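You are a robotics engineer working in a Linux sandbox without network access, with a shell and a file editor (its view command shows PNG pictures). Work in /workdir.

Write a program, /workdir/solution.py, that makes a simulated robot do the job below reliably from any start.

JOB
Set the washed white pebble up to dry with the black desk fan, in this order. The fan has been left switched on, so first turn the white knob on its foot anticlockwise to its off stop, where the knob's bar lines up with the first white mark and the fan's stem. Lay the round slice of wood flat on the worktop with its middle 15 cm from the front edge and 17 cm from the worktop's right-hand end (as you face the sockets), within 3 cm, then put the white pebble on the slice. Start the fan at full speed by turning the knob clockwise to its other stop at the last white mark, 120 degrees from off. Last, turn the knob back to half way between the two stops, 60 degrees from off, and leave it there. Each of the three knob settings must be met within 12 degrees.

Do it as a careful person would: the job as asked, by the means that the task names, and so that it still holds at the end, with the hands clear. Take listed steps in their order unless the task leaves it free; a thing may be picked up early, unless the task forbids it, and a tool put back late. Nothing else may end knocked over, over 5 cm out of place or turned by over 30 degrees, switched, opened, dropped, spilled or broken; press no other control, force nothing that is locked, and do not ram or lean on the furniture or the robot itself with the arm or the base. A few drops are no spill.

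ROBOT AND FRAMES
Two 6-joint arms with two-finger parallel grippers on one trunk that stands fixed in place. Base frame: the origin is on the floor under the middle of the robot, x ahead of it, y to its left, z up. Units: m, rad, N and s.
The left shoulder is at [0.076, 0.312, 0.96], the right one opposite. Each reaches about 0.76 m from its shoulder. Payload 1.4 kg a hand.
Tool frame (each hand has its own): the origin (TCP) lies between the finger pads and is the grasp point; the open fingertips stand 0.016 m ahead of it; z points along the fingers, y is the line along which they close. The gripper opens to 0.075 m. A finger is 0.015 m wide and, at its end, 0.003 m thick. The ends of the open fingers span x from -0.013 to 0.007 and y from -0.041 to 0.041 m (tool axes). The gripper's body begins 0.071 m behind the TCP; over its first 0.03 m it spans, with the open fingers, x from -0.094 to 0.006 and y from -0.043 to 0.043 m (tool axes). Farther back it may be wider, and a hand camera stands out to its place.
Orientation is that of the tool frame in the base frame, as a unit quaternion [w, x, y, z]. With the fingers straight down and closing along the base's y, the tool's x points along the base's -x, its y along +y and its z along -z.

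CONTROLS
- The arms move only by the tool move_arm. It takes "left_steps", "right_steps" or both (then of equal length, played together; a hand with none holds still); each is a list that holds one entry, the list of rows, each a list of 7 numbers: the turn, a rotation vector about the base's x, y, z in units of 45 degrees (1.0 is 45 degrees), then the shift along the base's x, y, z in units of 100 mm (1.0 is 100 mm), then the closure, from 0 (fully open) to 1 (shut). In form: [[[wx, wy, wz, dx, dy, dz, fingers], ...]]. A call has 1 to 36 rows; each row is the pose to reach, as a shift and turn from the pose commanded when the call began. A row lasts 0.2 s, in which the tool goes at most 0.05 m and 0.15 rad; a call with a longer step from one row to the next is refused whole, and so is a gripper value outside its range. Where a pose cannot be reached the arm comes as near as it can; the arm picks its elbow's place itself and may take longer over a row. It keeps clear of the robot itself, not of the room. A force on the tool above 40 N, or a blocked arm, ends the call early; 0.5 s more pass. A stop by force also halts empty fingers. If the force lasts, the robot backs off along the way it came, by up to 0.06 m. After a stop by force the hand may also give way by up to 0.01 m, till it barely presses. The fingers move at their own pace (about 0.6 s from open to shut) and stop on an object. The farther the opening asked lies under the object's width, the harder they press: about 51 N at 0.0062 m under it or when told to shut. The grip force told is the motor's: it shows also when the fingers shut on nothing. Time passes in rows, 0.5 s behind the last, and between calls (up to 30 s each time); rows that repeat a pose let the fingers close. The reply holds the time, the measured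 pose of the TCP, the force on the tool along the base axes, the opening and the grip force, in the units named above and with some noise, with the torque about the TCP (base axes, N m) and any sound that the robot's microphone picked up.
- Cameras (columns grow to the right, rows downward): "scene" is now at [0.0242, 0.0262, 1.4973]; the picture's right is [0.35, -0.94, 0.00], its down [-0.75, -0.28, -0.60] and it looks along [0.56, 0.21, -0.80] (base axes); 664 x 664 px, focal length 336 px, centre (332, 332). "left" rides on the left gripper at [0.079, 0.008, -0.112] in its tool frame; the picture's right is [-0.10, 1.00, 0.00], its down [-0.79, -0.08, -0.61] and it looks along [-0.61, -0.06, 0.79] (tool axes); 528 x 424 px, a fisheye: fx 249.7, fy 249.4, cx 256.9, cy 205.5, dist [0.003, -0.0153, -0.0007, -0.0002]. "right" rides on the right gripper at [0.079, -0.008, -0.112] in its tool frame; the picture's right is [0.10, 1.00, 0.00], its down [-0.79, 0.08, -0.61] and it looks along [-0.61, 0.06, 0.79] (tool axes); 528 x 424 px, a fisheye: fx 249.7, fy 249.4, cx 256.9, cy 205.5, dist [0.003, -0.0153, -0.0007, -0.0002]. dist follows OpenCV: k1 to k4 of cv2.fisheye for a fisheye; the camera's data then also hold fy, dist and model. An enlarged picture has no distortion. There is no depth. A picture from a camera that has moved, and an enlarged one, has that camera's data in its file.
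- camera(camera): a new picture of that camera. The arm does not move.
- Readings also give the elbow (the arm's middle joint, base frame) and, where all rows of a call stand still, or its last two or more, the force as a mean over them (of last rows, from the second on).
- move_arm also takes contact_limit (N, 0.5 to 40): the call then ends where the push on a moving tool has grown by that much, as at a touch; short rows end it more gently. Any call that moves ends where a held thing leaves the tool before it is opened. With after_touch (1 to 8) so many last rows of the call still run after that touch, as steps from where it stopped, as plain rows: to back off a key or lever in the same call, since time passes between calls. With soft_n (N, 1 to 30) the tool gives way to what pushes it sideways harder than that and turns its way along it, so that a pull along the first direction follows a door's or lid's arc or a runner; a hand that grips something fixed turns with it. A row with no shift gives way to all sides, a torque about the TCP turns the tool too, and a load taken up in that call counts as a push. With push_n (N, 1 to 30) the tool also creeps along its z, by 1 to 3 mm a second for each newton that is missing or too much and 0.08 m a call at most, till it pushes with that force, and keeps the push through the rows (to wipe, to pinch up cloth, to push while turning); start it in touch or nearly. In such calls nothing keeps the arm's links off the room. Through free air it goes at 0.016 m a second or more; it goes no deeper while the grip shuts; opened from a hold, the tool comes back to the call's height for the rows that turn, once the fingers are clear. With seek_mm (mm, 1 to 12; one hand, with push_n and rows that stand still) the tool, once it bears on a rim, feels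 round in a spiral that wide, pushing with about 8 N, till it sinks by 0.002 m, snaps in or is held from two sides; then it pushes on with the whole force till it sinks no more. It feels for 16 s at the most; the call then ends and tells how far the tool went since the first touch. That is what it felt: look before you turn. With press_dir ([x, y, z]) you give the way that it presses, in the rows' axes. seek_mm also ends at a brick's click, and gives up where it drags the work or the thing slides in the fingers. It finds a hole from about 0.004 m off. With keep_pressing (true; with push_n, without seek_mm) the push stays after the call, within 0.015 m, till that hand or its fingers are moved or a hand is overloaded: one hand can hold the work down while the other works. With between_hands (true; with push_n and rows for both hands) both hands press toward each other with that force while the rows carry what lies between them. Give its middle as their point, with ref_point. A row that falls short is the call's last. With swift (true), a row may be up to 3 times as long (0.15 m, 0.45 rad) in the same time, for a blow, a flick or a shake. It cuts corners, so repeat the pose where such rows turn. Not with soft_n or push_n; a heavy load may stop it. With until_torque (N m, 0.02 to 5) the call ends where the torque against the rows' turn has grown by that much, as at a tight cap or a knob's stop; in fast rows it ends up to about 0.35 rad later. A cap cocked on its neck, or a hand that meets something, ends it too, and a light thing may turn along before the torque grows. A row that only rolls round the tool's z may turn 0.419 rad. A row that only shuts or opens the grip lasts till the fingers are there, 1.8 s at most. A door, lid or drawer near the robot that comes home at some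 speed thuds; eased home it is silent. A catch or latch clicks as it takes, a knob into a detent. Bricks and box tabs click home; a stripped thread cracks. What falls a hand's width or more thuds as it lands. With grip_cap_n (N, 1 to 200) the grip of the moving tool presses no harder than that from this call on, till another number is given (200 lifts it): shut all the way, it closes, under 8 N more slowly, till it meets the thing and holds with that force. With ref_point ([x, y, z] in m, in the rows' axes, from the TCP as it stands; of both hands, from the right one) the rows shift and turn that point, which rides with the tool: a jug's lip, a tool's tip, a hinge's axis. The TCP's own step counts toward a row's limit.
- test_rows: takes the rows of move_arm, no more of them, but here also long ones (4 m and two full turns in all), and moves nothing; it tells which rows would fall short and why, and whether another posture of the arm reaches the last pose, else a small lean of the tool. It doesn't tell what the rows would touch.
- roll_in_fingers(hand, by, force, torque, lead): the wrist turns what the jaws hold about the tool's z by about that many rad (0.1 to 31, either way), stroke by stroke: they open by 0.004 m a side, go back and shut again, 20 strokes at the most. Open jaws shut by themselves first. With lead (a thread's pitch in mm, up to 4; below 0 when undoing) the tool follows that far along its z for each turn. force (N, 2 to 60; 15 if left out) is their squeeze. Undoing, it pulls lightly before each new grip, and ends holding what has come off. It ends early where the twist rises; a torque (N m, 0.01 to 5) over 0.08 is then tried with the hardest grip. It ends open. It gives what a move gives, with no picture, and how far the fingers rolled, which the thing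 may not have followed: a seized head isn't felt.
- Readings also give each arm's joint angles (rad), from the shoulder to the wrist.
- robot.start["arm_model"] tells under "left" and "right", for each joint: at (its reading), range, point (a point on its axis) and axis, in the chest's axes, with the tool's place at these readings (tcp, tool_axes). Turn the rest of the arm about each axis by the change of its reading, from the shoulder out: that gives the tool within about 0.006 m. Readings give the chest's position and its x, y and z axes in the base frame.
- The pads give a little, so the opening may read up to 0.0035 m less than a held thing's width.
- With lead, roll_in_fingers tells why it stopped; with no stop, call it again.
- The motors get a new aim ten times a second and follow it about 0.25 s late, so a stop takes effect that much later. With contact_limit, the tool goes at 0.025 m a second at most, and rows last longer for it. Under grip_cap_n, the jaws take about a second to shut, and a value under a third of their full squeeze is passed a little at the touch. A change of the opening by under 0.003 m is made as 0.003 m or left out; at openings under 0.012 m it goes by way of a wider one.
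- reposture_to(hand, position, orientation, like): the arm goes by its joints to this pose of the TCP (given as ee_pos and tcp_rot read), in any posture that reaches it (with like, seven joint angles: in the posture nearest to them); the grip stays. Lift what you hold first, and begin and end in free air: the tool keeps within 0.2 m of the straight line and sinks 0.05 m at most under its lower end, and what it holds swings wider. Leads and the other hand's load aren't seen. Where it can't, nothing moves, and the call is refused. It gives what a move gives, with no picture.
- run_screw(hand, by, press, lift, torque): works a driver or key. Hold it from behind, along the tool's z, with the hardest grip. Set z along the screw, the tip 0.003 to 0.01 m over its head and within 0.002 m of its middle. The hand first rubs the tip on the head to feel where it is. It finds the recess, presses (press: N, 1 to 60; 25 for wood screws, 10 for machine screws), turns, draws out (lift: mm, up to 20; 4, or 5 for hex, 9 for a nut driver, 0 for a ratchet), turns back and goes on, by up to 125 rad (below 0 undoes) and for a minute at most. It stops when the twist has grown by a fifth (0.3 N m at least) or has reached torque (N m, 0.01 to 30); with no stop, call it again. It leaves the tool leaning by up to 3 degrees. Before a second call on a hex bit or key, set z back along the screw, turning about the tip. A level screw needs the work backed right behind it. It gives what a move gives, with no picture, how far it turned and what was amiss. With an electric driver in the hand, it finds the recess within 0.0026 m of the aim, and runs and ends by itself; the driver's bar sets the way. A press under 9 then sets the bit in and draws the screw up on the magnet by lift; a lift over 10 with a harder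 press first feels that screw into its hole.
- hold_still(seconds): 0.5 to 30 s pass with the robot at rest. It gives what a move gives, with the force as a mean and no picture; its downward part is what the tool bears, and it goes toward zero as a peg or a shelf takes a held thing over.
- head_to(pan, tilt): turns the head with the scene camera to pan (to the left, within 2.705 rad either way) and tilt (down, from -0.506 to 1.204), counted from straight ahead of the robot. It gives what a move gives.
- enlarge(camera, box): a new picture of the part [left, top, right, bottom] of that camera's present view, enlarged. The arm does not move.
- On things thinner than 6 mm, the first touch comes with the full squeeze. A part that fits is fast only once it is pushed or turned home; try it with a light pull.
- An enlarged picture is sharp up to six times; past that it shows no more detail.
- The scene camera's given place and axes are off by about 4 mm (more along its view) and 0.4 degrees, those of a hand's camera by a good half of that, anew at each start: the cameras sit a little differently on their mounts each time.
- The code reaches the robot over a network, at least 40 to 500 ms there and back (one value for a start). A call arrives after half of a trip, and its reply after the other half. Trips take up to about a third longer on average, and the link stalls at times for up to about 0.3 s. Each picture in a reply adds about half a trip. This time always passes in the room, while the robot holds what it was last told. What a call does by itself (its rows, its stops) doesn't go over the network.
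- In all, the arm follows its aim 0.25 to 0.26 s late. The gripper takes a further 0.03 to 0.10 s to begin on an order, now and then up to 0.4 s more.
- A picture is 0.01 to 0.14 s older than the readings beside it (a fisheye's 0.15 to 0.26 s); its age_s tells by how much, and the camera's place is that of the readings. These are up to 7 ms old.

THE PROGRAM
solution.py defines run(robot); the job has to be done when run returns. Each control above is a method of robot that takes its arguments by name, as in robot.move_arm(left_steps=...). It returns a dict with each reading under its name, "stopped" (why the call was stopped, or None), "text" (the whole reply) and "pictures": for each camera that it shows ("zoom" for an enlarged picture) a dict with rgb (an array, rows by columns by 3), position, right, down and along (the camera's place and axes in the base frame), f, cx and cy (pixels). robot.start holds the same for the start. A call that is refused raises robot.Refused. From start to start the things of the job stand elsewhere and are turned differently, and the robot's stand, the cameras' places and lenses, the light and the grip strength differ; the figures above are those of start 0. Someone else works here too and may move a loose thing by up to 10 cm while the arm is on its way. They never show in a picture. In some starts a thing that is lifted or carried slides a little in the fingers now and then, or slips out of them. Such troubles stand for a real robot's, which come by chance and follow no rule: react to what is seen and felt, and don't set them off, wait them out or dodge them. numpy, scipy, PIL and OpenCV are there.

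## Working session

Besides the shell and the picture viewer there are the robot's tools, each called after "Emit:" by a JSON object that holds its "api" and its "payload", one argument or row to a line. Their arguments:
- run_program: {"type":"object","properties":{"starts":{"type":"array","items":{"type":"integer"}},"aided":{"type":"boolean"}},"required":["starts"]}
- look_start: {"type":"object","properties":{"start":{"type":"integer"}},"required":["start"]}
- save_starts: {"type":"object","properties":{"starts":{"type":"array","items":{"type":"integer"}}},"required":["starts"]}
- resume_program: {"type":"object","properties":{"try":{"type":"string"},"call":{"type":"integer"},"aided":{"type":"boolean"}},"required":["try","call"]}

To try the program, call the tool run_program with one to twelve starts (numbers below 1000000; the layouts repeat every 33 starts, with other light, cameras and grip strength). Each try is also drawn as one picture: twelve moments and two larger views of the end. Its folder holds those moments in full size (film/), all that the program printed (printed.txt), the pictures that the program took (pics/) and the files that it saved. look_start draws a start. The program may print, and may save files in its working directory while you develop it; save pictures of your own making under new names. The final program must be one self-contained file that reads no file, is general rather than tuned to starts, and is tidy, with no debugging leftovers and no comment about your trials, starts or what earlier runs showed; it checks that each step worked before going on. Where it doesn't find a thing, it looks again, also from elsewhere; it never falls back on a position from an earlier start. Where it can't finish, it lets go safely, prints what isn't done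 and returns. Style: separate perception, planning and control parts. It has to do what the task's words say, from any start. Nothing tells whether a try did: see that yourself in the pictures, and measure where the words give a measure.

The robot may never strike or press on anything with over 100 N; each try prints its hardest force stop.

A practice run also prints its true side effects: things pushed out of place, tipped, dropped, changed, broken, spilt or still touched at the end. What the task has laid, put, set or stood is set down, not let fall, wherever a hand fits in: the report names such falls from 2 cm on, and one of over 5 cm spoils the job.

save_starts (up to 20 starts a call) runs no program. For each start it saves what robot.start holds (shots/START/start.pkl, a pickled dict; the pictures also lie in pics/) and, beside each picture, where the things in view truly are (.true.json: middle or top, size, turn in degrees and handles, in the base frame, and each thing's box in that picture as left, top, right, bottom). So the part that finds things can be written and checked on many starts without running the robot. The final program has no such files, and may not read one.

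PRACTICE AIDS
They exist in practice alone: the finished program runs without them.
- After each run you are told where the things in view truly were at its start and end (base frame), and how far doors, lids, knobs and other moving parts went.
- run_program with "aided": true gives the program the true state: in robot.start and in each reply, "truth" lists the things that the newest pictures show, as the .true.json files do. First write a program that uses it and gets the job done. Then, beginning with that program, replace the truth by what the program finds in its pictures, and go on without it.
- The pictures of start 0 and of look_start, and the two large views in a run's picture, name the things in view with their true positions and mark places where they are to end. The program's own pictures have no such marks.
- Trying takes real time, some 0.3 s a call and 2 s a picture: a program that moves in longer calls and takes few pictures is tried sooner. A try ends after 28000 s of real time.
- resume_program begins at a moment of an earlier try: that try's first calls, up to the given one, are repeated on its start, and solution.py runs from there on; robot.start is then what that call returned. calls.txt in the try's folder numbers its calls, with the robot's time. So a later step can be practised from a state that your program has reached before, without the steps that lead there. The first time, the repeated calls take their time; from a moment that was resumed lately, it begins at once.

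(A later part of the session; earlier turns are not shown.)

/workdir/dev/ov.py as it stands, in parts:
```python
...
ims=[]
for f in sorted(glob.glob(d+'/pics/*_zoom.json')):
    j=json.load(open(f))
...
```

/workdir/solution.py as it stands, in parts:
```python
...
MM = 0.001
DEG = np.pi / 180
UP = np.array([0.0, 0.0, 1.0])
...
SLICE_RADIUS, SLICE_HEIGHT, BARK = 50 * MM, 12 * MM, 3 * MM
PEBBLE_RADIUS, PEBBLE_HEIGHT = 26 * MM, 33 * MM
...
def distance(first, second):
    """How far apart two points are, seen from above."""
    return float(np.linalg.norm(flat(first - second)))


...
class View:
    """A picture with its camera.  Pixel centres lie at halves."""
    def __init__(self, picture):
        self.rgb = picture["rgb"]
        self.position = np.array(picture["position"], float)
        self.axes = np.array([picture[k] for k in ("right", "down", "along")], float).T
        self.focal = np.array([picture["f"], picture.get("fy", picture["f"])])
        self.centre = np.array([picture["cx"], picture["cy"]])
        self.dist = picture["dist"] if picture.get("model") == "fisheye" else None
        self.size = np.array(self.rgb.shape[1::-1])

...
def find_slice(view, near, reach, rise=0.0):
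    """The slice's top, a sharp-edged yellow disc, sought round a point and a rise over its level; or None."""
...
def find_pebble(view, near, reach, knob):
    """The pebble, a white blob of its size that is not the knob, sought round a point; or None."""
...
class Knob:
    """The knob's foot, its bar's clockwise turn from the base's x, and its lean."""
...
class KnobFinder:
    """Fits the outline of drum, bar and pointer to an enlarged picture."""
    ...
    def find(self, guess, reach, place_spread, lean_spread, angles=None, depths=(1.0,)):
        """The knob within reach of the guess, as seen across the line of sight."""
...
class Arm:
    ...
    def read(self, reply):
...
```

Emit:
{"api": "run_program", "payload": {
  "starts": [1008,1010,1011,1013,1014,1016,1017,1019,1020,1022]
}}

```text
start 1008: the program ran to its end; ended at 357 s after 234 calls; force stops 0; side effects: none; picture: runs/040_start1008/film.png
truly, at the start (base frame, m): desk fan speed dial middle [0.713, -0.03, 0.957], turned to 85.0 degrees (shut 0.0, open 120.0); wood plaque middle [0.445, 0.047, 0.916], turned 161.0 degrees; spot before the fan top [0.498, -0.03, 0.91], turned 0.0 degrees; white quartz pebble middle [0.585, 0.164, 0.926], turned -153.0 degrees; measuring jug middle [0.528, 0.41, 0.982], turned -90.0 degrees; kettle switch middle [0.671, 0.373, 0.948], turned to 0.0 degrees (shut 0.0, open 14.0); left cupboard door middle [0.397, 0.411, 0.51], turned to 0.0 degrees (shut 0.0, open 94.0); right cupboard door middle [0.397, 0.018, 0.51], turned to 0.0 degrees (shut 0.0, open 94.0)
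truly, at the end (base frame, m): desk fan speed dial middle [0.713, -0.03, 0.957], turned to 59.8 degrees (shut 0.0, open 120.0); wood plaque middle [0.489, -0.039, 0.916], turned 159.0 degrees; spot before the fan top [0.498, -0.03, 0.91], turned 0.0 degrees; white quartz pebble middle [0.486, -0.036, 0.938], turned -178.0 degrees; measuring jug middle [0.528, 0.41, 0.982], turned -90.0 degrees; kettle switch middle [0.671, 0.373, 0.948], turned to 0.0 degrees (shut 0.0, open 14.0); desk fan vanes middle [0.741, -0.03, 1.175], turned to 418524.2 degrees (shut 0.0, open 180.0)
truly, parts that move: desk fan speed dial turns from 0 (shut) to 120 (open) degrees: 85 at the start, -0 to 120 on the way, 59.8 at the end; kettle switch turns from 0 (shut) to 14 (open) degrees: 0 at the start, 0 to 0 on the way, 0 at the end; left cupboard door turns from 0 (shut) to 94 (open) degrees: 0 at the start, 0 to 0 on the way, 0 at the end; right cupboard door turns from 0 (shut) to 94 (open) degrees: 0 at the start, 0 to 0 on the way, 0 at the end; desk fan vanes turns from 0 (shut) to 180 (open) degrees: 55.8 at the start, 55.8 to 418524 on the way, 418524 at the end; fan socket switch turns from -7 (shut) to 7 (open) degrees: 7 at the start, 7 to 7 on the way, 7 at the end; kettle socket switch turns from -7 (shut) to 7 (open) degrees: 7 at the start, 7 to 7 on the way, 7 at the end; kettle lid turns from 0 (shut) to 82 (open) degrees: -0 at the start, -0 to -0 on the way, -0 at the end
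Done: the pebble lies on the slice before the fan, which runs at half speed.

start 1010: the program ran to its end; ended at 340 s after 245 calls; force stops 0; side effects: none; picture: runs/040_start1010/film.png
truly, at the start (base frame, m): desk fan speed dial middle [0.713, -0.13, 0.957], turned to 85.0 degrees (shut 0.0, open 120.0); wood plaque middle [0.452, -0.043, 0.916], turned 56.0 degrees; spot before the fan top [0.498, -0.13, 0.91], turned 0.0 degrees; white quartz pebble middle [0.611, 0.073, 0.926], turned 71.0 degrees; measuring jug middle [0.528, 0.31, 0.982], turned -90.0 degrees; kettle switch middle [0.671, 0.273, 0.948], turned to 0.0 degrees (shut 0.0, open 14.0); left cupboard door middle [0.397, 0.311, 0.51], turned to 0.0 degrees (shut 0.0, open 94.0); right cupboard door middle [0.397, -0.082, 0.51], turned to 0.0 degrees (shut 0.0, open 94.0)
truly, at the end (base frame, m): desk fan speed dial middle [0.713, -0.13, 0.957], turned to 60.2 degrees (shut 0.0, open 120.0); wood plaque middle [0.494, -0.128, 0.916], turned 60.0 degrees; spot before the fan top [0.498, -0.13, 0.91], turned 0.0 degrees; white quartz pebble middle [0.495, -0.129, 0.938], turned 49.0 degrees; measuring jug middle [0.528, 0.31, 0.982], turned -90.0 degrees; desk fan vanes middle [0.741, -0.13, 1.175], turned to 500348.4 degrees (shut 0.0, open 180.0); desk fan middle [0.783, -0.13, 1.109], turned -90.0 degrees
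truly, parts that move: desk fan speed dial turns from 0 (shut) to 120 (open) degrees: 85 at the start, -0 to 120 on the way, 60.2 at the end; kettle switch turns from 0 (shut) to 14 (open) degrees: 0 at the start, 0 to 0 on the way, 0 at the end; left cupboard door turns from 0 (shut) to 94 (open) degrees: 0 at the start, 0 to 0 on the way, 0 at the end; right cupboard door turns from 0 (shut) to 94 (open) degrees: 0 at the start, 0 to 0 on the way, 0 at the end; desk fan vanes turns from 0 (shut) to 180 (open) degrees: 55.8 at the start, 55.8 to 500348 on the way, 500348 at the end; fan socket switch turns from -7 (shut) to 7 (open) degrees: 7 at the start, 7 to 7 on the way, 7 at the end; kettle socket switch turns from -7 (shut) to 7 (open) degrees: 7 at the start, 7 to 7 on the way, 7 at the end; kettle lid turns from 0 (shut) to 82 (open) degrees: -0 at the start, -0 to -0 on the way, -0 at the end
Done: the pebble lies on the slice before the fan, which runs at half speed.

start 1011: the program ran to its end; ended at 296 s after 223 calls; force stops 0; side effects: none; picture: runs/040_start1011/film.png
truly, at the start (base frame, m): desk fan speed dial middle [0.713, -0.13, 0.957], turned to 85.0 degrees (shut 0.0, open 120.0); wood plaque middle [0.433, 0.011, 0.916], turned -71.0 degrees; spot before the fan top [0.498, -0.13, 0.91], turned 0.0 degrees; white quartz pebble middle [0.62, 0.081, 0.926], turned 72.0 degrees; measuring jug middle [0.528, 0.31, 0.982], turned -90.0 degrees; kettle switch middle [0.671, 0.273, 0.948], turned to 0.0 degrees (shut 0.0, open 14.0); left cupboard door middle [0.397, 0.311, 0.51], turned to 0.0 degrees (shut 0.0, open 94.0); right cupboard door middle [0.397, -0.082, 0.51], turned to 0.0 degrees (shut 0.0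, open 94.0)
truly, at the end (base frame, m): desk fan speed dial middle [0.713, -0.13, 0.957], turned to 60.0 degrees (shut 0.0, open 120.0); wood plaque middle [0.494, -0.124, 0.916], turned -56.0 degrees; spot before the fan top [0.498, -0.13, 0.91], turned 0.0 degrees; white quartz pebble middle [0.497, -0.122, 0.938], turned 49.0 degrees; measuring jug middle [0.528, 0.31, 0.982], turned -90.0 degrees; desk fan vanes middle [0.741, -0.13, 1.175], turned to 304596.2 degrees (shut 0.0, open 180.0); desk fan middle [0.783, -0.13, 1.109], turned -90.0 degrees
truly, parts that move: desk fan speed dial turns from 0 (shut) to 120 (open) degrees: 85 at the start, -0 to 120 on the way, 60 at the end; kettle switch turns from 0 (shut) to 14 (open) degrees: 0 at the start, 0 to 0 on the way, 0 at the end; left cupboard door turns from 0 (shut) to 94 (open) degrees: 0 at the start, 0 to 0 on the way, 0 at the end; right cupboard door turns from 0 (shut) to 94 (open) degrees: 0 at the start, 0 to 0 on the way, 0 at the end; desk fan vanes turns from 0 (shut) to 180 (open) degrees: 55.8 at the start, 55.8 to 304596 on the way, 304596 at the end; fan socket switch turns from -7 (shut) to 7 (open) degrees: 7 at the start, 7 to 7 on the way, 7 at the end; kettle socket switch turns from -7 (shut) to 7 (open) degrees: 7 at the start, 7 to 7 on the way, 7 at the end; kettle lid turns from 0 (shut) to 82 (open) degrees: -0 at the start, -0 to -0 on the way, -0 at the end
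Done: the pebble lies on the slice before the fan, which runs at half speed.

start 1013: the program ran to its end; ended at 392 s after 245 calls; force stops 0; side effects: none; picture: runs/040_start1013/film.png
truly, at the start (base frame, m): desk fan speed dial middle [0.713, -0.13, 0.957], turned to 85.0 degrees (shut 0.0, open 120.0); wood plaque middle [0.502, 0.082, 0.916], turned -120.0 degrees; spot before the fan top [0.498, -0.13, 0.91], turned 0.0 degrees; white quartz pebble middle [0.619, 0.052, 0.926], turned 119.0 degrees; measuring jug middle [0.528, 0.31, 0.982], turned -90.0 degrees; kettle switch middle [0.671, 0.273, 0.948], turned to 0.0 degrees (shut 0.0, open 14.0); left cupboard door middle [0.397, 0.311, 0.51], turned to 0.0 degrees (shut 0.0, open 94.0); right cupboard door middle [0.397, -0.082, 0.51], turned to 0.0 degrees (shut 0.0, open 94.0)
truly, at the end (base frame, m): desk fan speed dial middle [0.713, -0.13, 0.957], turned to 60.1 degrees (shut 0.0, open 120.0); wood plaque middle [0.496, -0.137, 0.916], turned -115.0 degrees; spot before the fan top [0.498, -0.13, 0.91], turned 0.0 degrees; white quartz pebble middle [0.505, -0.131, 0.938], turned 98.0 degrees; measuring jug middle [0.528, 0.31, 0.982], turned -90.0 degrees; desk fan vanes middle [0.741, -0.13, 1.175], turned to 304744.9 degrees (shut 0.0, open 180.0); desk fan middle [0.783, -0.13, 1.109], turned -90.0 degrees
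truly, parts that move: desk fan speed dial turns from 0 (shut) to 120 (open) degrees: 85 at the start, -0 to 120 on the way, 60.1 at the end; kettle switch turns from 0 (shut) to 14 (open) degrees: 0 at the start, 0 to 0 on the way, 0 at the end; left cupboard door turns from 0 (shut) to 94 (open) degrees: 0 at the start, 0 to 0 on the way, 0 at the end; right cupboard door turns from 0 (shut) to 94 (open) degrees: 0 at the start, 0 to 0 on the way, 0 at the end; desk fan vanes turns from 0 (shut) to 180 (open) degrees: 55.8 at the start, 55.8 to 304745 on the way, 304745 at the end; fan socket switch turns from -7 (shut) to 7 (open) degrees: 7 at the start, 7 to 7 on the way, 7 at the end; kettle socket switch turns from -7 (shut) to 7 (open) degrees: 7 at the start, 7 to 7 on the way, 7 at the end; kettle lid turns from 0 (shut) to 82 (open) degrees: -0 at the start, -0 to -0 on the way, -0 at the end
Done: the pebble lies on the slice before the fan, which runs at half speed.

start 1014: the program ran to its end; ended at 330 s after 214 calls; force stops 0; side effects: none; picture: runs/040_start1014/film.png
truly, at the start (base frame, m): desk fan speed dial middle [0.663, -0.08, 0.957], turned to 85.0 degrees (shut 0.0, open 120.0); wood plaque middle [0.404, 0.073, 0.916], turned 6.0 degrees; spot before the fan top [0.448, -0.08, 0.91], turned 0.0 degrees; white quartz pebble middle [0.545, 0.084, 0.926], turned -67.0 degrees; measuring jug middle [0.478, 0.36, 0.982], turned -90.0 degrees; kettle switch middle [0.621, 0.323, 0.948], turned to 0.0 degrees (shut 0.0, open 14.0)
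truly, at the end (base frame, m): desk fan speed dial middle [0.663, -0.08, 0.957], turned to 60.0 degrees (shut 0.0, open 120.0); wood plaque middle [0.447, -0.077, 0.916], turned 9.0 degrees; spot before the fan top [0.448, -0.08, 0.91], turned 0.0 degrees; white quartz pebble middle [0.448, -0.068, 0.938], turned -88.0 degrees; measuring jug middle [0.478, 0.36, 0.982], turned -90.0 degrees; desk fan vanes middle [0.691, -0.08, 1.175], turned to 364983.3 degrees (shut 0.0, open 180.0); kettle switch middle [0.621, 0.323, 0.948], turned to 0.0 degrees (shut 0.0, open 14.0); desk fan middle [0.733, -0.08, 1.109], turned -90.0 degrees
truly, parts that move: desk fan speed dial turns from 0 (shut) to 120 (open) degrees: 85 at the start, -0 to 120 on the way, 60 at the end; kettle switch turns from 0 (shut) to 14 (open) degrees: 0 at the start, 0 to 0 on the way, 0 at the end; desk fan vanes turns from 0 (shut) to 180 (open) degrees: 55.8 at the start, 55.8 to 364983 on the way, 364983 at the end; fan socket switch turns from -7 (shut) to 7 (open) degrees: 7 at the start, 7 to 7 on the way, 7 at the end; kettle socket switch turns from -7 (shut) to 7 (open) degrees: 7 at the start, 7 to 7 on the way, 7 at the end; kettle lid turns from 0 (shut) to 82 (open) degrees: -0 at the start, -0 to -0 on the way, -0 at the end; right cupboard door turns from 0 (shut) to 94 (open) degrees: 0 at the start, 0 to 0 on the way, 0 at the end
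Done: the pebble lies on the slice before the fan, which runs at half speed.

start 1016: the program ran to its end; ended at 320 s after 212 calls; force stops 0; side effects: none; picture: runs/040_start1016/film.png
truly, at the start (base frame, m): desk fan speed dial middle [0.713, -0.13, 0.957], turned to 85.0 degrees (shut 0.0, open 120.0); wood plaque middle [0.465, 0.013, 0.916], turned -11.0 degrees; spot before the fan top [0.498, -0.13, 0.91], turned 0.0 degrees; white quartz pebble middle [0.604, 0.063, 0.926], turned 120.0 degrees; measuring jug middle [0.528, 0.31, 0.982], turned -90.0 degrees; kettle switch middle [0.671, 0.273, 0.948], turned to 0.0 degrees (shut 0.0, open 14.0); left cupboard door middle [0.397, 0.311, 0.51], turned to 0.0 degrees (shut 0.0, open 94.0); right cupboard door middle [0.397, -0.082, 0.51], turned to 0.0 degrees (shut 0.0, open 94.0)
truly, at the end (base frame, m): desk fan speed dial middle [0.713, -0.13, 0.957], turned to 59.8 degrees (shut 0.0, open 120.0); wood plaque middle [0.494, -0.128, 0.916], turned -1.0 degrees; spot before the fan top [0.498, -0.13, 0.91], turned 0.0 degrees; white quartz pebble middle [0.497, -0.126, 0.938], turned 99.0 degrees; measuring jug middle [0.528, 0.31, 0.982], turned -90.0 degrees; desk fan vanes middle [0.741, -0.13, 1.175], turned to 401936.9 degrees (shut 0.0, open 180.0); desk fan middle [0.783, -0.13, 1.109], turned -90.0 degrees
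truly, parts that move: desk fan speed dial turns from 0 (shut) to 120 (open) degrees: 85 at the start, -0 to 120 on the way, 59.8 at the end; kettle switch turns from 0 (shut) to 14 (open) degrees: 0 at the start, 0 to 0 on the way, 0 at the end; left cupboard door turns from 0 (shut) to 94 (open) degrees: 0 at the start, 0 to 0 on the way, 0 at the end; right cupboard door turns from 0 (shut) to 94 (open) degrees: 0 at the start, 0 to 0 on the way, 0 at the end; desk fan vanes turns from 0 (shut) to 180 (open) degrees: 55.8 at the start, 55.8 to 401937 on the way, 401937 at the end; fan socket switch turns from -7 (shut) to 7 (open) degrees: 7 at the start, 7 to 7 on the way, 7 at the end; kettle socket switch turns from -7 (shut) to 7 (open) degrees: 7 at the start, 7 to 7 on the way, 7 at the end; kettle lid turns from 0 (shut) to 82 (open) degrees: -0 at the start, -0 to -0 on the way, -0 at the end
Done: the pebble lies on the slice before the fan, which runs at half speed.

start 1017: the program ran to its end; ended at 282 s after 206 calls; force stops 0; side effects: none; picture: runs/040_start1017/film.png
truly, at the start (base frame, m): desk fan speed dial middle [0.663, -0.03, 0.957], turned to 85.0 degrees (shut 0.0, open 120.0); wood plaque middle [0.428, 0.048, 0.916], turned 165.0 degrees; spot before the fan top [0.448, -0.03, 0.91], turned 0.0 degrees; white quartz pebble middle [0.554, 0.188, 0.926], turned 36.0 degrees; measuring jug middle [0.478, 0.41, 0.982], turned -90.0 degrees; kettle switch middle [0.621, 0.373, 0.948], turned to 0.0 degrees (shut 0.0, open 14.0); desk fan middle [0.733, -0.03, 1.109], turned -90.0 degrees
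truly, at the end (base frame, m): desk fan speed dial middle [0.663, -0.03, 0.957], turned to 60.0 degrees (shut 0.0, open 120.0); wood plaque middle [0.451, -0.029, 0.916], turned 169.0 degrees; spot before the fan top [0.448, -0.03, 0.91], turned 0.0 degrees; white quartz pebble middle [0.457, -0.036, 0.938], turned 8.0 degrees; measuring jug middle [0.478, 0.41, 0.982], turned -90.0 degrees; kettle switch middle [0.621, 0.373, 0.948], turned to 0.0 degrees (shut 0.0, open 14.0); desk fan vanes middle [0.691, -0.03, 1.175], turned to 348937.7 degrees (shut 0.0, open 180.0); desk fan middle [0.733, -0.03, 1.109], turned -90.0 degrees
truly, parts that move: desk fan speed dial turns from 0 (shut) to 120 (open) degrees: 85 at the start, -0 to 120 on the way, 60 at the end; kettle switch turns from 0 (shut) to 14 (open) degrees: 0 at the start, 0 to 0 on the way, 0 at the end; desk fan vanes turns from 0 (shut) to 180 (open) degrees: 55.8 at the start, 55.8 to 348938 on the way, 348938 at the end; fan socket switch turns from -7 (shut) to 7 (open) degrees: 7 at the start, 7 to 7 on the way, 7 at the end; kettle socket switch turns from -7 (shut) to 7 (open) degrees: 7 at the start, 7 to 7 on the way, 7 at the end; right cupboard door turns from 0 (shut) to 94 (open) degrees: 0 at the start, 0 to 0 on the way, 0 at the end; kettle lid turns from 0 (shut) to 82 (open) degrees: -0 at the start, -0 to -0 on the way, -0 at the end
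Done: the pebble lies on the slice before the fan, which runs at half speed.

start 1019: the program ran to its end; ended at 262 s after 211 calls; force stops 0; side effects: none; picture: runs/040_start1019/film.png
truly, at the start (base frame, m): desk fan speed dial middle [0.663, -0.18, 0.957], turned to 85.0 degrees (shut 0.0, open 120.0); wood plaque middle [0.462, -0.028, 0.916], turned -102.0 degrees; spot before the fan top [0.448, -0.18, 0.91], turned 0.0 degrees; white quartz pebble middle [0.573, -0.027, 0.926], turned 68.0 degrees; measuring jug middle [0.478, 0.26, 0.982], turned -90.0 degrees; desk fan middle [0.733, -0.18, 1.109], turned -90.0 degrees
truly, at the end (base frame, m): desk fan speed dial middle [0.663, -0.18, 0.957], turned to 59.8 degrees (shut 0.0, open 120.0); wood plaque middle [0.445, -0.186, 0.916], turned -97.0 degrees; spot before the fan top [0.448, -0.18, 0.91], turned 0.0 degrees; white quartz pebble middle [0.444, -0.185, 0.938], turned 57.0 degrees; measuring jug middle [0.478, 0.26, 0.982], turned -90.0 degrees; desk fan vanes middle [0.691, -0.18, 1.175], turned to 211950.0 degrees (shut 0.0, open 180.0); desk fan middle [0.733, -0.18, 1.109], turned -90.0 degrees; kettle switch middle [0.621, 0.223, 0.948], turned to 0.0 degrees (shut 0.0, open 14.0)
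truly, parts that move: desk fan speed dial turns from 0 (shut) to 120 (open) degrees: 85 at the start, -0 to 120 on the way, 59.8 at the end; kettle switch turns from 0 (shut) to 14 (open) degrees: 0 at the start, 0 to 0 on the way, 0 at the end; desk fan vanes turns from 0 (shut) to 180 (open) degrees: 55.8 at the start, 55.8 to 211950 on the way, 211950 at the end; fan socket switch turns from -7 (shut) to 7 (open) degrees: 7 at the start, 7 to 7 on the way, 7 at the end; kettle socket switch turns from -7 (shut) to 7 (open) degrees: 7 at the start, 7 to 7 on the way, 7 at the end; kettle lid turns from 0 (shut) to 82 (open) degrees: -0 at the start, -0 to -0 on the way, -0 at the end; right cupboard door turns from 0 (shut) to 94 (open) degrees: 0 at the start, 0 to 0 on the way, 0 at the end
Done: the pebble lies on the slice before the fan, which runs at half speed.

start 1020: the program ran to its end; ended at 366 s after 254 calls; force stops 0; side effects: none; picture: runs/040_start1020/film.png
truly, at the start (base frame, m): desk fan speed dial middle [0.663, -0.08, 0.957], turned to 85.0 degrees (shut 0.0, open 120.0); wood plaque middle [0.42, 0.186, 0.916], turned 36.0 degrees; spot before the fan top [0.448, -0.08, 0.91], turned 0.0 degrees; white quartz pebble middle [0.537, 0.159, 0.926], turned -66.0 degrees; measuring jug middle [0.478, 0.36, 0.982], turned -90.0 degrees; kettle switch middle [0.621, 0.323, 0.948], turned to 0.0 degrees (shut 0.0, open 14.0)
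truly, at the end (base frame, m): desk fan speed dial middle [0.663, -0.08, 0.957], turned to 59.9 degrees (shut 0.0, open 120.0); wood plaque middle [0.443, -0.079, 0.916], turned 38.0 degrees; spot before the fan top [0.448, -0.08, 0.91], turned 0.0 degrees; white quartz pebble middle [0.447, -0.071, 0.938], turned -104.0 degrees; measuring jug middle [0.478, 0.36, 0.982], turned -90.0 degrees; desk fan vanes middle [0.691, -0.08, 1.175], turned to 306308.8 degrees (shut 0.0, open 180.0); kettle switch middle [0.621, 0.323, 0.948], turned to 0.0 degrees (shut 0.0, open 14.0); desk fan middle [0.733, -0.08, 1.109], turned -90.0 degrees
truly, parts that move: desk fan speed dial turns from 0 (shut) to 120 (open) degrees: 85 at the start, 0 to 120 on the way, 59.9 at the end; kettle switch turns from 0 (shut) to 14 (open) degrees: 0 at the start, 0 to 0 on the way, 0 at the end; desk fan vanes turns from 0 (shut) to 180 (open) degrees: 55.8 at the start, 55.8 to 306309 on the way, 306309 at the end; fan socket switch turns from -7 (shut) to 7 (open) degrees: 7 at the start, 7 to 7 on the way, 7 at the end; kettle socket switch turns from -7 (shut) to 7 (open) degrees: 7 at the start, 7 to 7 on the way, 7 at the end; kettle lid turns from 0 (shut) to 82 (open) degrees: -0 at the start, -0 to -0 on the way, -0 at the end; left cupboard door turns from 0 (shut) to 94 (open) degrees: 0 at the start, 0 to 0 on the way, 0 at the end; right cupboard door turns from 0 (shut) to 94 (open) degrees: 0 at the start, 0 to 0 on the way, 0 at the end
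Done: the pebble lies on the slice before the fan, which runs at half speed.

start 1022: the program ran to its end; ended at 271 s after 215 calls; force stops 0; side effects: none; picture: runs/040_start1022/film.png
truly, at the start (base frame, m): desk fan speed dial middle [0.663, -0.13, 0.957], turned to 85.0 degrees (shut 0.0, open 120.0); wood plaque middle [0.415, 0.034, 0.916], turned -108.0 degrees; spot before the fan top [0.448, -0.13, 0.91], turned 0.0 degrees; white quartz pebble middle [0.579, 0.052, 0.926], turned -152.0 degrees; measuring jug middle [0.478, 0.31, 0.982], turned -90.0 degrees; kettle switch middle [0.621, 0.273, 0.948], turned to 0.0 degrees (shut 0.0, open 14.0)
truly, at the end (base frame, m): desk fan speed dial middle [0.663, -0.13, 0.957], turned to 60.0 degrees (shut 0.0, open 120.0); wood plaque middle [0.446, -0.135, 0.916], turned -107.0 degrees; spot before the fan top [0.448, -0.13, 0.91], turned 0.0 degrees; white quartz pebble middle [0.449, -0.125, 0.938], turned -178.0 degrees; measuring jug middle [0.478, 0.31, 0.982], turned -90.0 degrees; desk fan vanes middle [0.691, -0.13, 1.175], turned to 285481.6 degrees (shut 0.0, open 180.0); desk fan middle [0.733, -0.13, 1.109], turned -90.0 degrees; kettle switch middle [0.621, 0.273, 0.948], turned to 0.0 degrees (shut 0.0, open 14.0)
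truly, parts that move: desk fan speed dial turns from 0 (shut) to 120 (open) degrees: 85 at the start, -0 to 120 on the way, 60 at the end; kettle switch turns from 0 (shut) to 14 (open) degrees: 0 at the start, 0 to 0 on the way, 0 at the end; desk fan vanes turns from 0 (shut) to 180 (open) degrees: 55.8 at the start, 55.8 to 285482 on the way, 285482 at the end; fan socket switch turns from -7 (shut) to 7 (open) degrees: 7 at the start, 7 to 7 on the way, 7 at the end; kettle socket switch turns from -7 (shut) to 7 (open) degrees: 7 at the start, 7 to 7 on the way, 7 at the end; kettle lid turns from 0 (shut) to 82 (open) degrees: -0 at the start, -0 to -0 on the way, -0 at the end; right cupboard door turns from 0 (shut) to 94 (open) degrees: 0 at the start, 0 to 0 on the way, 0 at the end
Done: the pebble lies on the slice before the fan, which runs at half speed.
```

```bash
cd /workdir && cat > dev/order.py <<'E'
import sys,glob,json,re
exec(open('solution.py').read())
for d in sorted(glob.glob(sys.argv[1])):
    n=int(d.split('start')[1]); T={t['name']:t for t in json.load(open(f'shots/{n%33}/pics/000_scene.true.json'))['things']}
    K=np.array(T['desk fan speed dial']['pivot']); G=K+(-0.215,0,-0.036); out=[]; last=None
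    for f in sorted(glob.glob(d+'/pics/*_zoom.json')):
        j=json.load(open(f))
        if j['position'][2]<1.4: continue
        v=View(dict(j,rgb=cv2.imread(f[:-4]+'png')[...,::-1].copy()))
        if j['f']>1500:
            k=KnobFinder(v).find(Knob(K,0.,np.zeros(2)),25*MM,[40*MM]*3,.3*DEG)
            s='k%d'%(round(k.angle/DEG/5)*5) if k.support>.7 else 'k?'
        else:
            m,r=G+(0.05,.115,0),np.array([.25,.335,0])
            w=find_slice(v,m+UP*SLICE_HEIGHT,r); p=find_pebble(v,m+UP*PEBBLE_HEIGHT/2,r,K)
            s='?' if not(w and p) else '[%d,%d]'%(distance(w.by_level,G)*100+.5,distance(w.by_level,p.by_level)*100+.5)
        if s!=last or s[0]=='[': out.append(s)
        last=s
    print(n,*out,flush=True)
E
(python dev/order.py 'runs/038_*'; python dev/order.py 'runs/040_start10[01]*') > /tmp/o1.txt & (python dev/order.py 'runs/039_*'; python dev/order.py 'runs/040_start102*') > /tmp/o2.txt; wait; cat /tmp/o1.txt /tmp/o2.txt; cmp solution.py /tmp/solution_038.py && cmp solution.py runs/040_start1022/solution.py && echo same
```

```text
100 k85 [24,12] k85 k0 [24,12] [20,18] [1,25] [1,1] k0 k60 k120 k80 k60 [1,1] k60
103 k85 [21,19] k85 k0 [21,19] [0,21] [0,1] k0 k60 k75 k120 k85 k60 [0,1] k60
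106 k85 [12,16] k85 k0 [12,16] [1,22] [1,1] k0 k60 k120 k60 [1,1] k60
109 k85 [27,20] k85 k0 [27,20] [30,14] [30,19] [27,19] [23,20] [21,21] [1,26] [1,2] k0 k45 k75 k120 k70 k45 k60 [1,2] k60
112 k85 [18,16] k85 k0 [18,16] [1,26] [1,1] k0 k45 k70 k120 k80 k60 [1,1] k60
115 k85 [23,16] k85 k0 [23,16] [1,20] [1,1] k0 k50 k75 k120 k80 k60 [1,1] k60
116 k85 [27,13] k85 k0 [27,13] [24,19] [20,20] [2,20] [2,1] k0 k30 k35 k80 k120 k85 k60 [2,1] k60
118 k85 [28,22] k85 k60 k0 [28,22] [15,16] [1,18] [1,1] k0 k60 k75 k120 k75 k60 [1,1] k60
121 k85 [16,12] k85 k0 [16,12] [1,20] [1,1] k0 k60 k120 k80 k60 [1,1] k60
124 k85 [17,19] k85 k0 [17,19] [17,19] [2,26] [2,2] k0 k60 k120 k85 k60 [2,2] k60
127 k85 [26,14] k85 k40 k0 [26,14] [30,11] [28,15] [28,19] [23,18] [1,23] [1,1] k0 k60 k75 k120 k80 k60 [1,1] k60
130 k85 [14,15] k85 k0 [14,15] [0,22] [0,1] k0 k60 k120 k75 k60 [0,1] k60
1008 k85 [9,18] k85 k0 [9,18] [1,23] [1,1] k0 k40 k75 k120 k80 k60 [1,1] k60
1010 k85 [11,20] k85 k0 [11,20] [2,23] [2,1] k0 k60 k100 k120 k80 k60 [2,1] k60
1011 k85 [15,20] k85 k0 [15,20] [1,24] [1,1] k0 k60 k120 k85 k60 [1,1] k60
1013 k85 [21,12] k85 k0 [21,12] [18,15] [1,22] [1,2] k0 k60 k120 k90 k75 k60 [1,2] k60
1014 k85 [16,14] k85 k0 [16,14] [1,19] [1,1] k0 k60 k85 k120 k80 k60 [1,1] k60
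1016 k85 [14,15] k85 k0 [14,15] [0,22] [0,1] k0 k60 k120 k70 k45 k60 [0,1] k60
1017 k85 [8,19] k85 k0 [8,19] [1,24] [1,1] k0 k60 k75 k120 k75 k60 [1,1] k60
1019 k85 [15,11] k85 k0 [15,11] [1,21] [1,1] k0 k60 k120 k90 k60 [1,1] k60
1001 k85 [16,21] k85 k0 [16,21] [0,24] [0,1] k0 k80 k120 k80 k60 [0,1] k60
1002 k85 [11,17] k85 k0 [11,17] [1,19] [1,1] k0 k60 k120 k60 [1,1] k60
1004 k85 [17,13] k85 k0 [17,13] [14,15] [1,21] [1,1] k0 k45 k70 k120 k75 k60 [1,1] k60
1005 k85 [25,18] k85 k0 [25,18] [25,22] [1,24] [1,1] k0 k60 k120 k80 k60 [1,1] k60
990 k85 [17,15] k85 k0 [17,15] [12,18] [6,22] [5,28] [1,23] [1,1] k0 k40 k70 k120 k80 k60 [1,1] k60
992 k85 [22,11] k85 k0 [22,11] [31,12] [31,18] [33,24] [33,24] [27,22] [19,21] [2,26] [2,1] k0 k60 k120 k60 [2,1] k60
993 k85 [27,16] k85 k0 [27,16] [1,22] [1,1] k0 k70 k120 k80 k60 [1,1] k60
995 k85 [26,13] k85 k0 [26,13] [28,16] [20,18] [1,23] [1,1] k0 k50 k70 k120 k80 k60 [1,1] k60
996 k85 [16,12] k85 k0 [16,12] [14,18] [0,25] [1,1] k0 k60 k120 k80 k60 [1,1] k60
998 k85 [19,15] k85 k0 [19,15] [2,17] [2,1] k0 k60 k120 k85 k60 [2,1] k60
999 k85 [18,14] k85 k0 [18,14] [25,16] [24,20] [10,19] [1,22] [1,0] k0 k60 k120 k80 k60 [1,0] k60
1020 k85 [27,12] k85 k0 [27,12] [28,16] [25,19] [1,26] [1,2] k0 k60 k120 k70 k50 k60 [1,2] k60
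1022 k85 [17,16] k85 k0 [17,16] [1,23] [1,1] k0 k60 k120 k75 k60 [1,1] k60
same
```

View /workdir/runs/040_start1022/film.png

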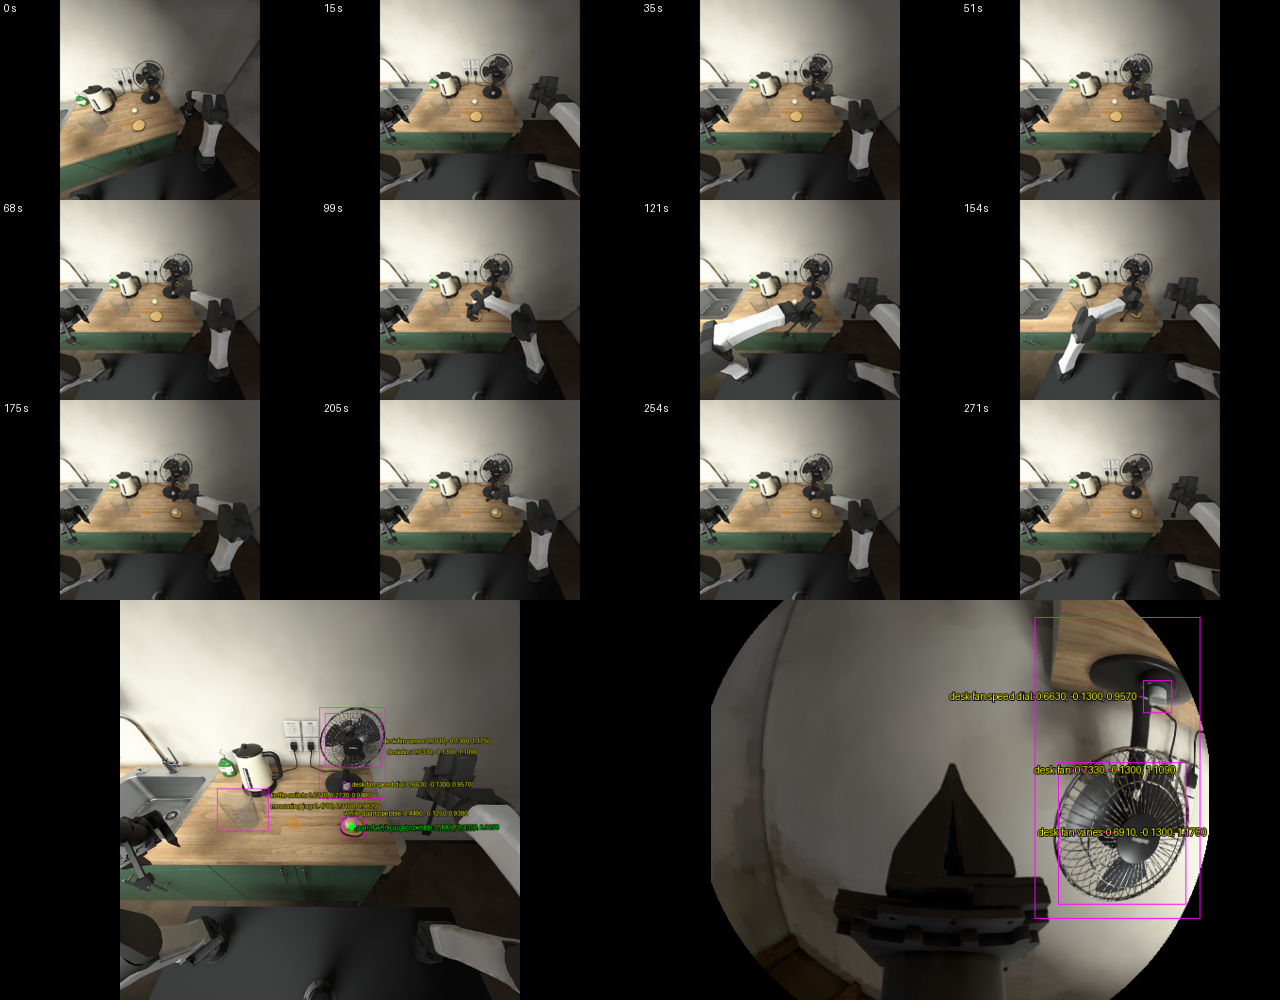

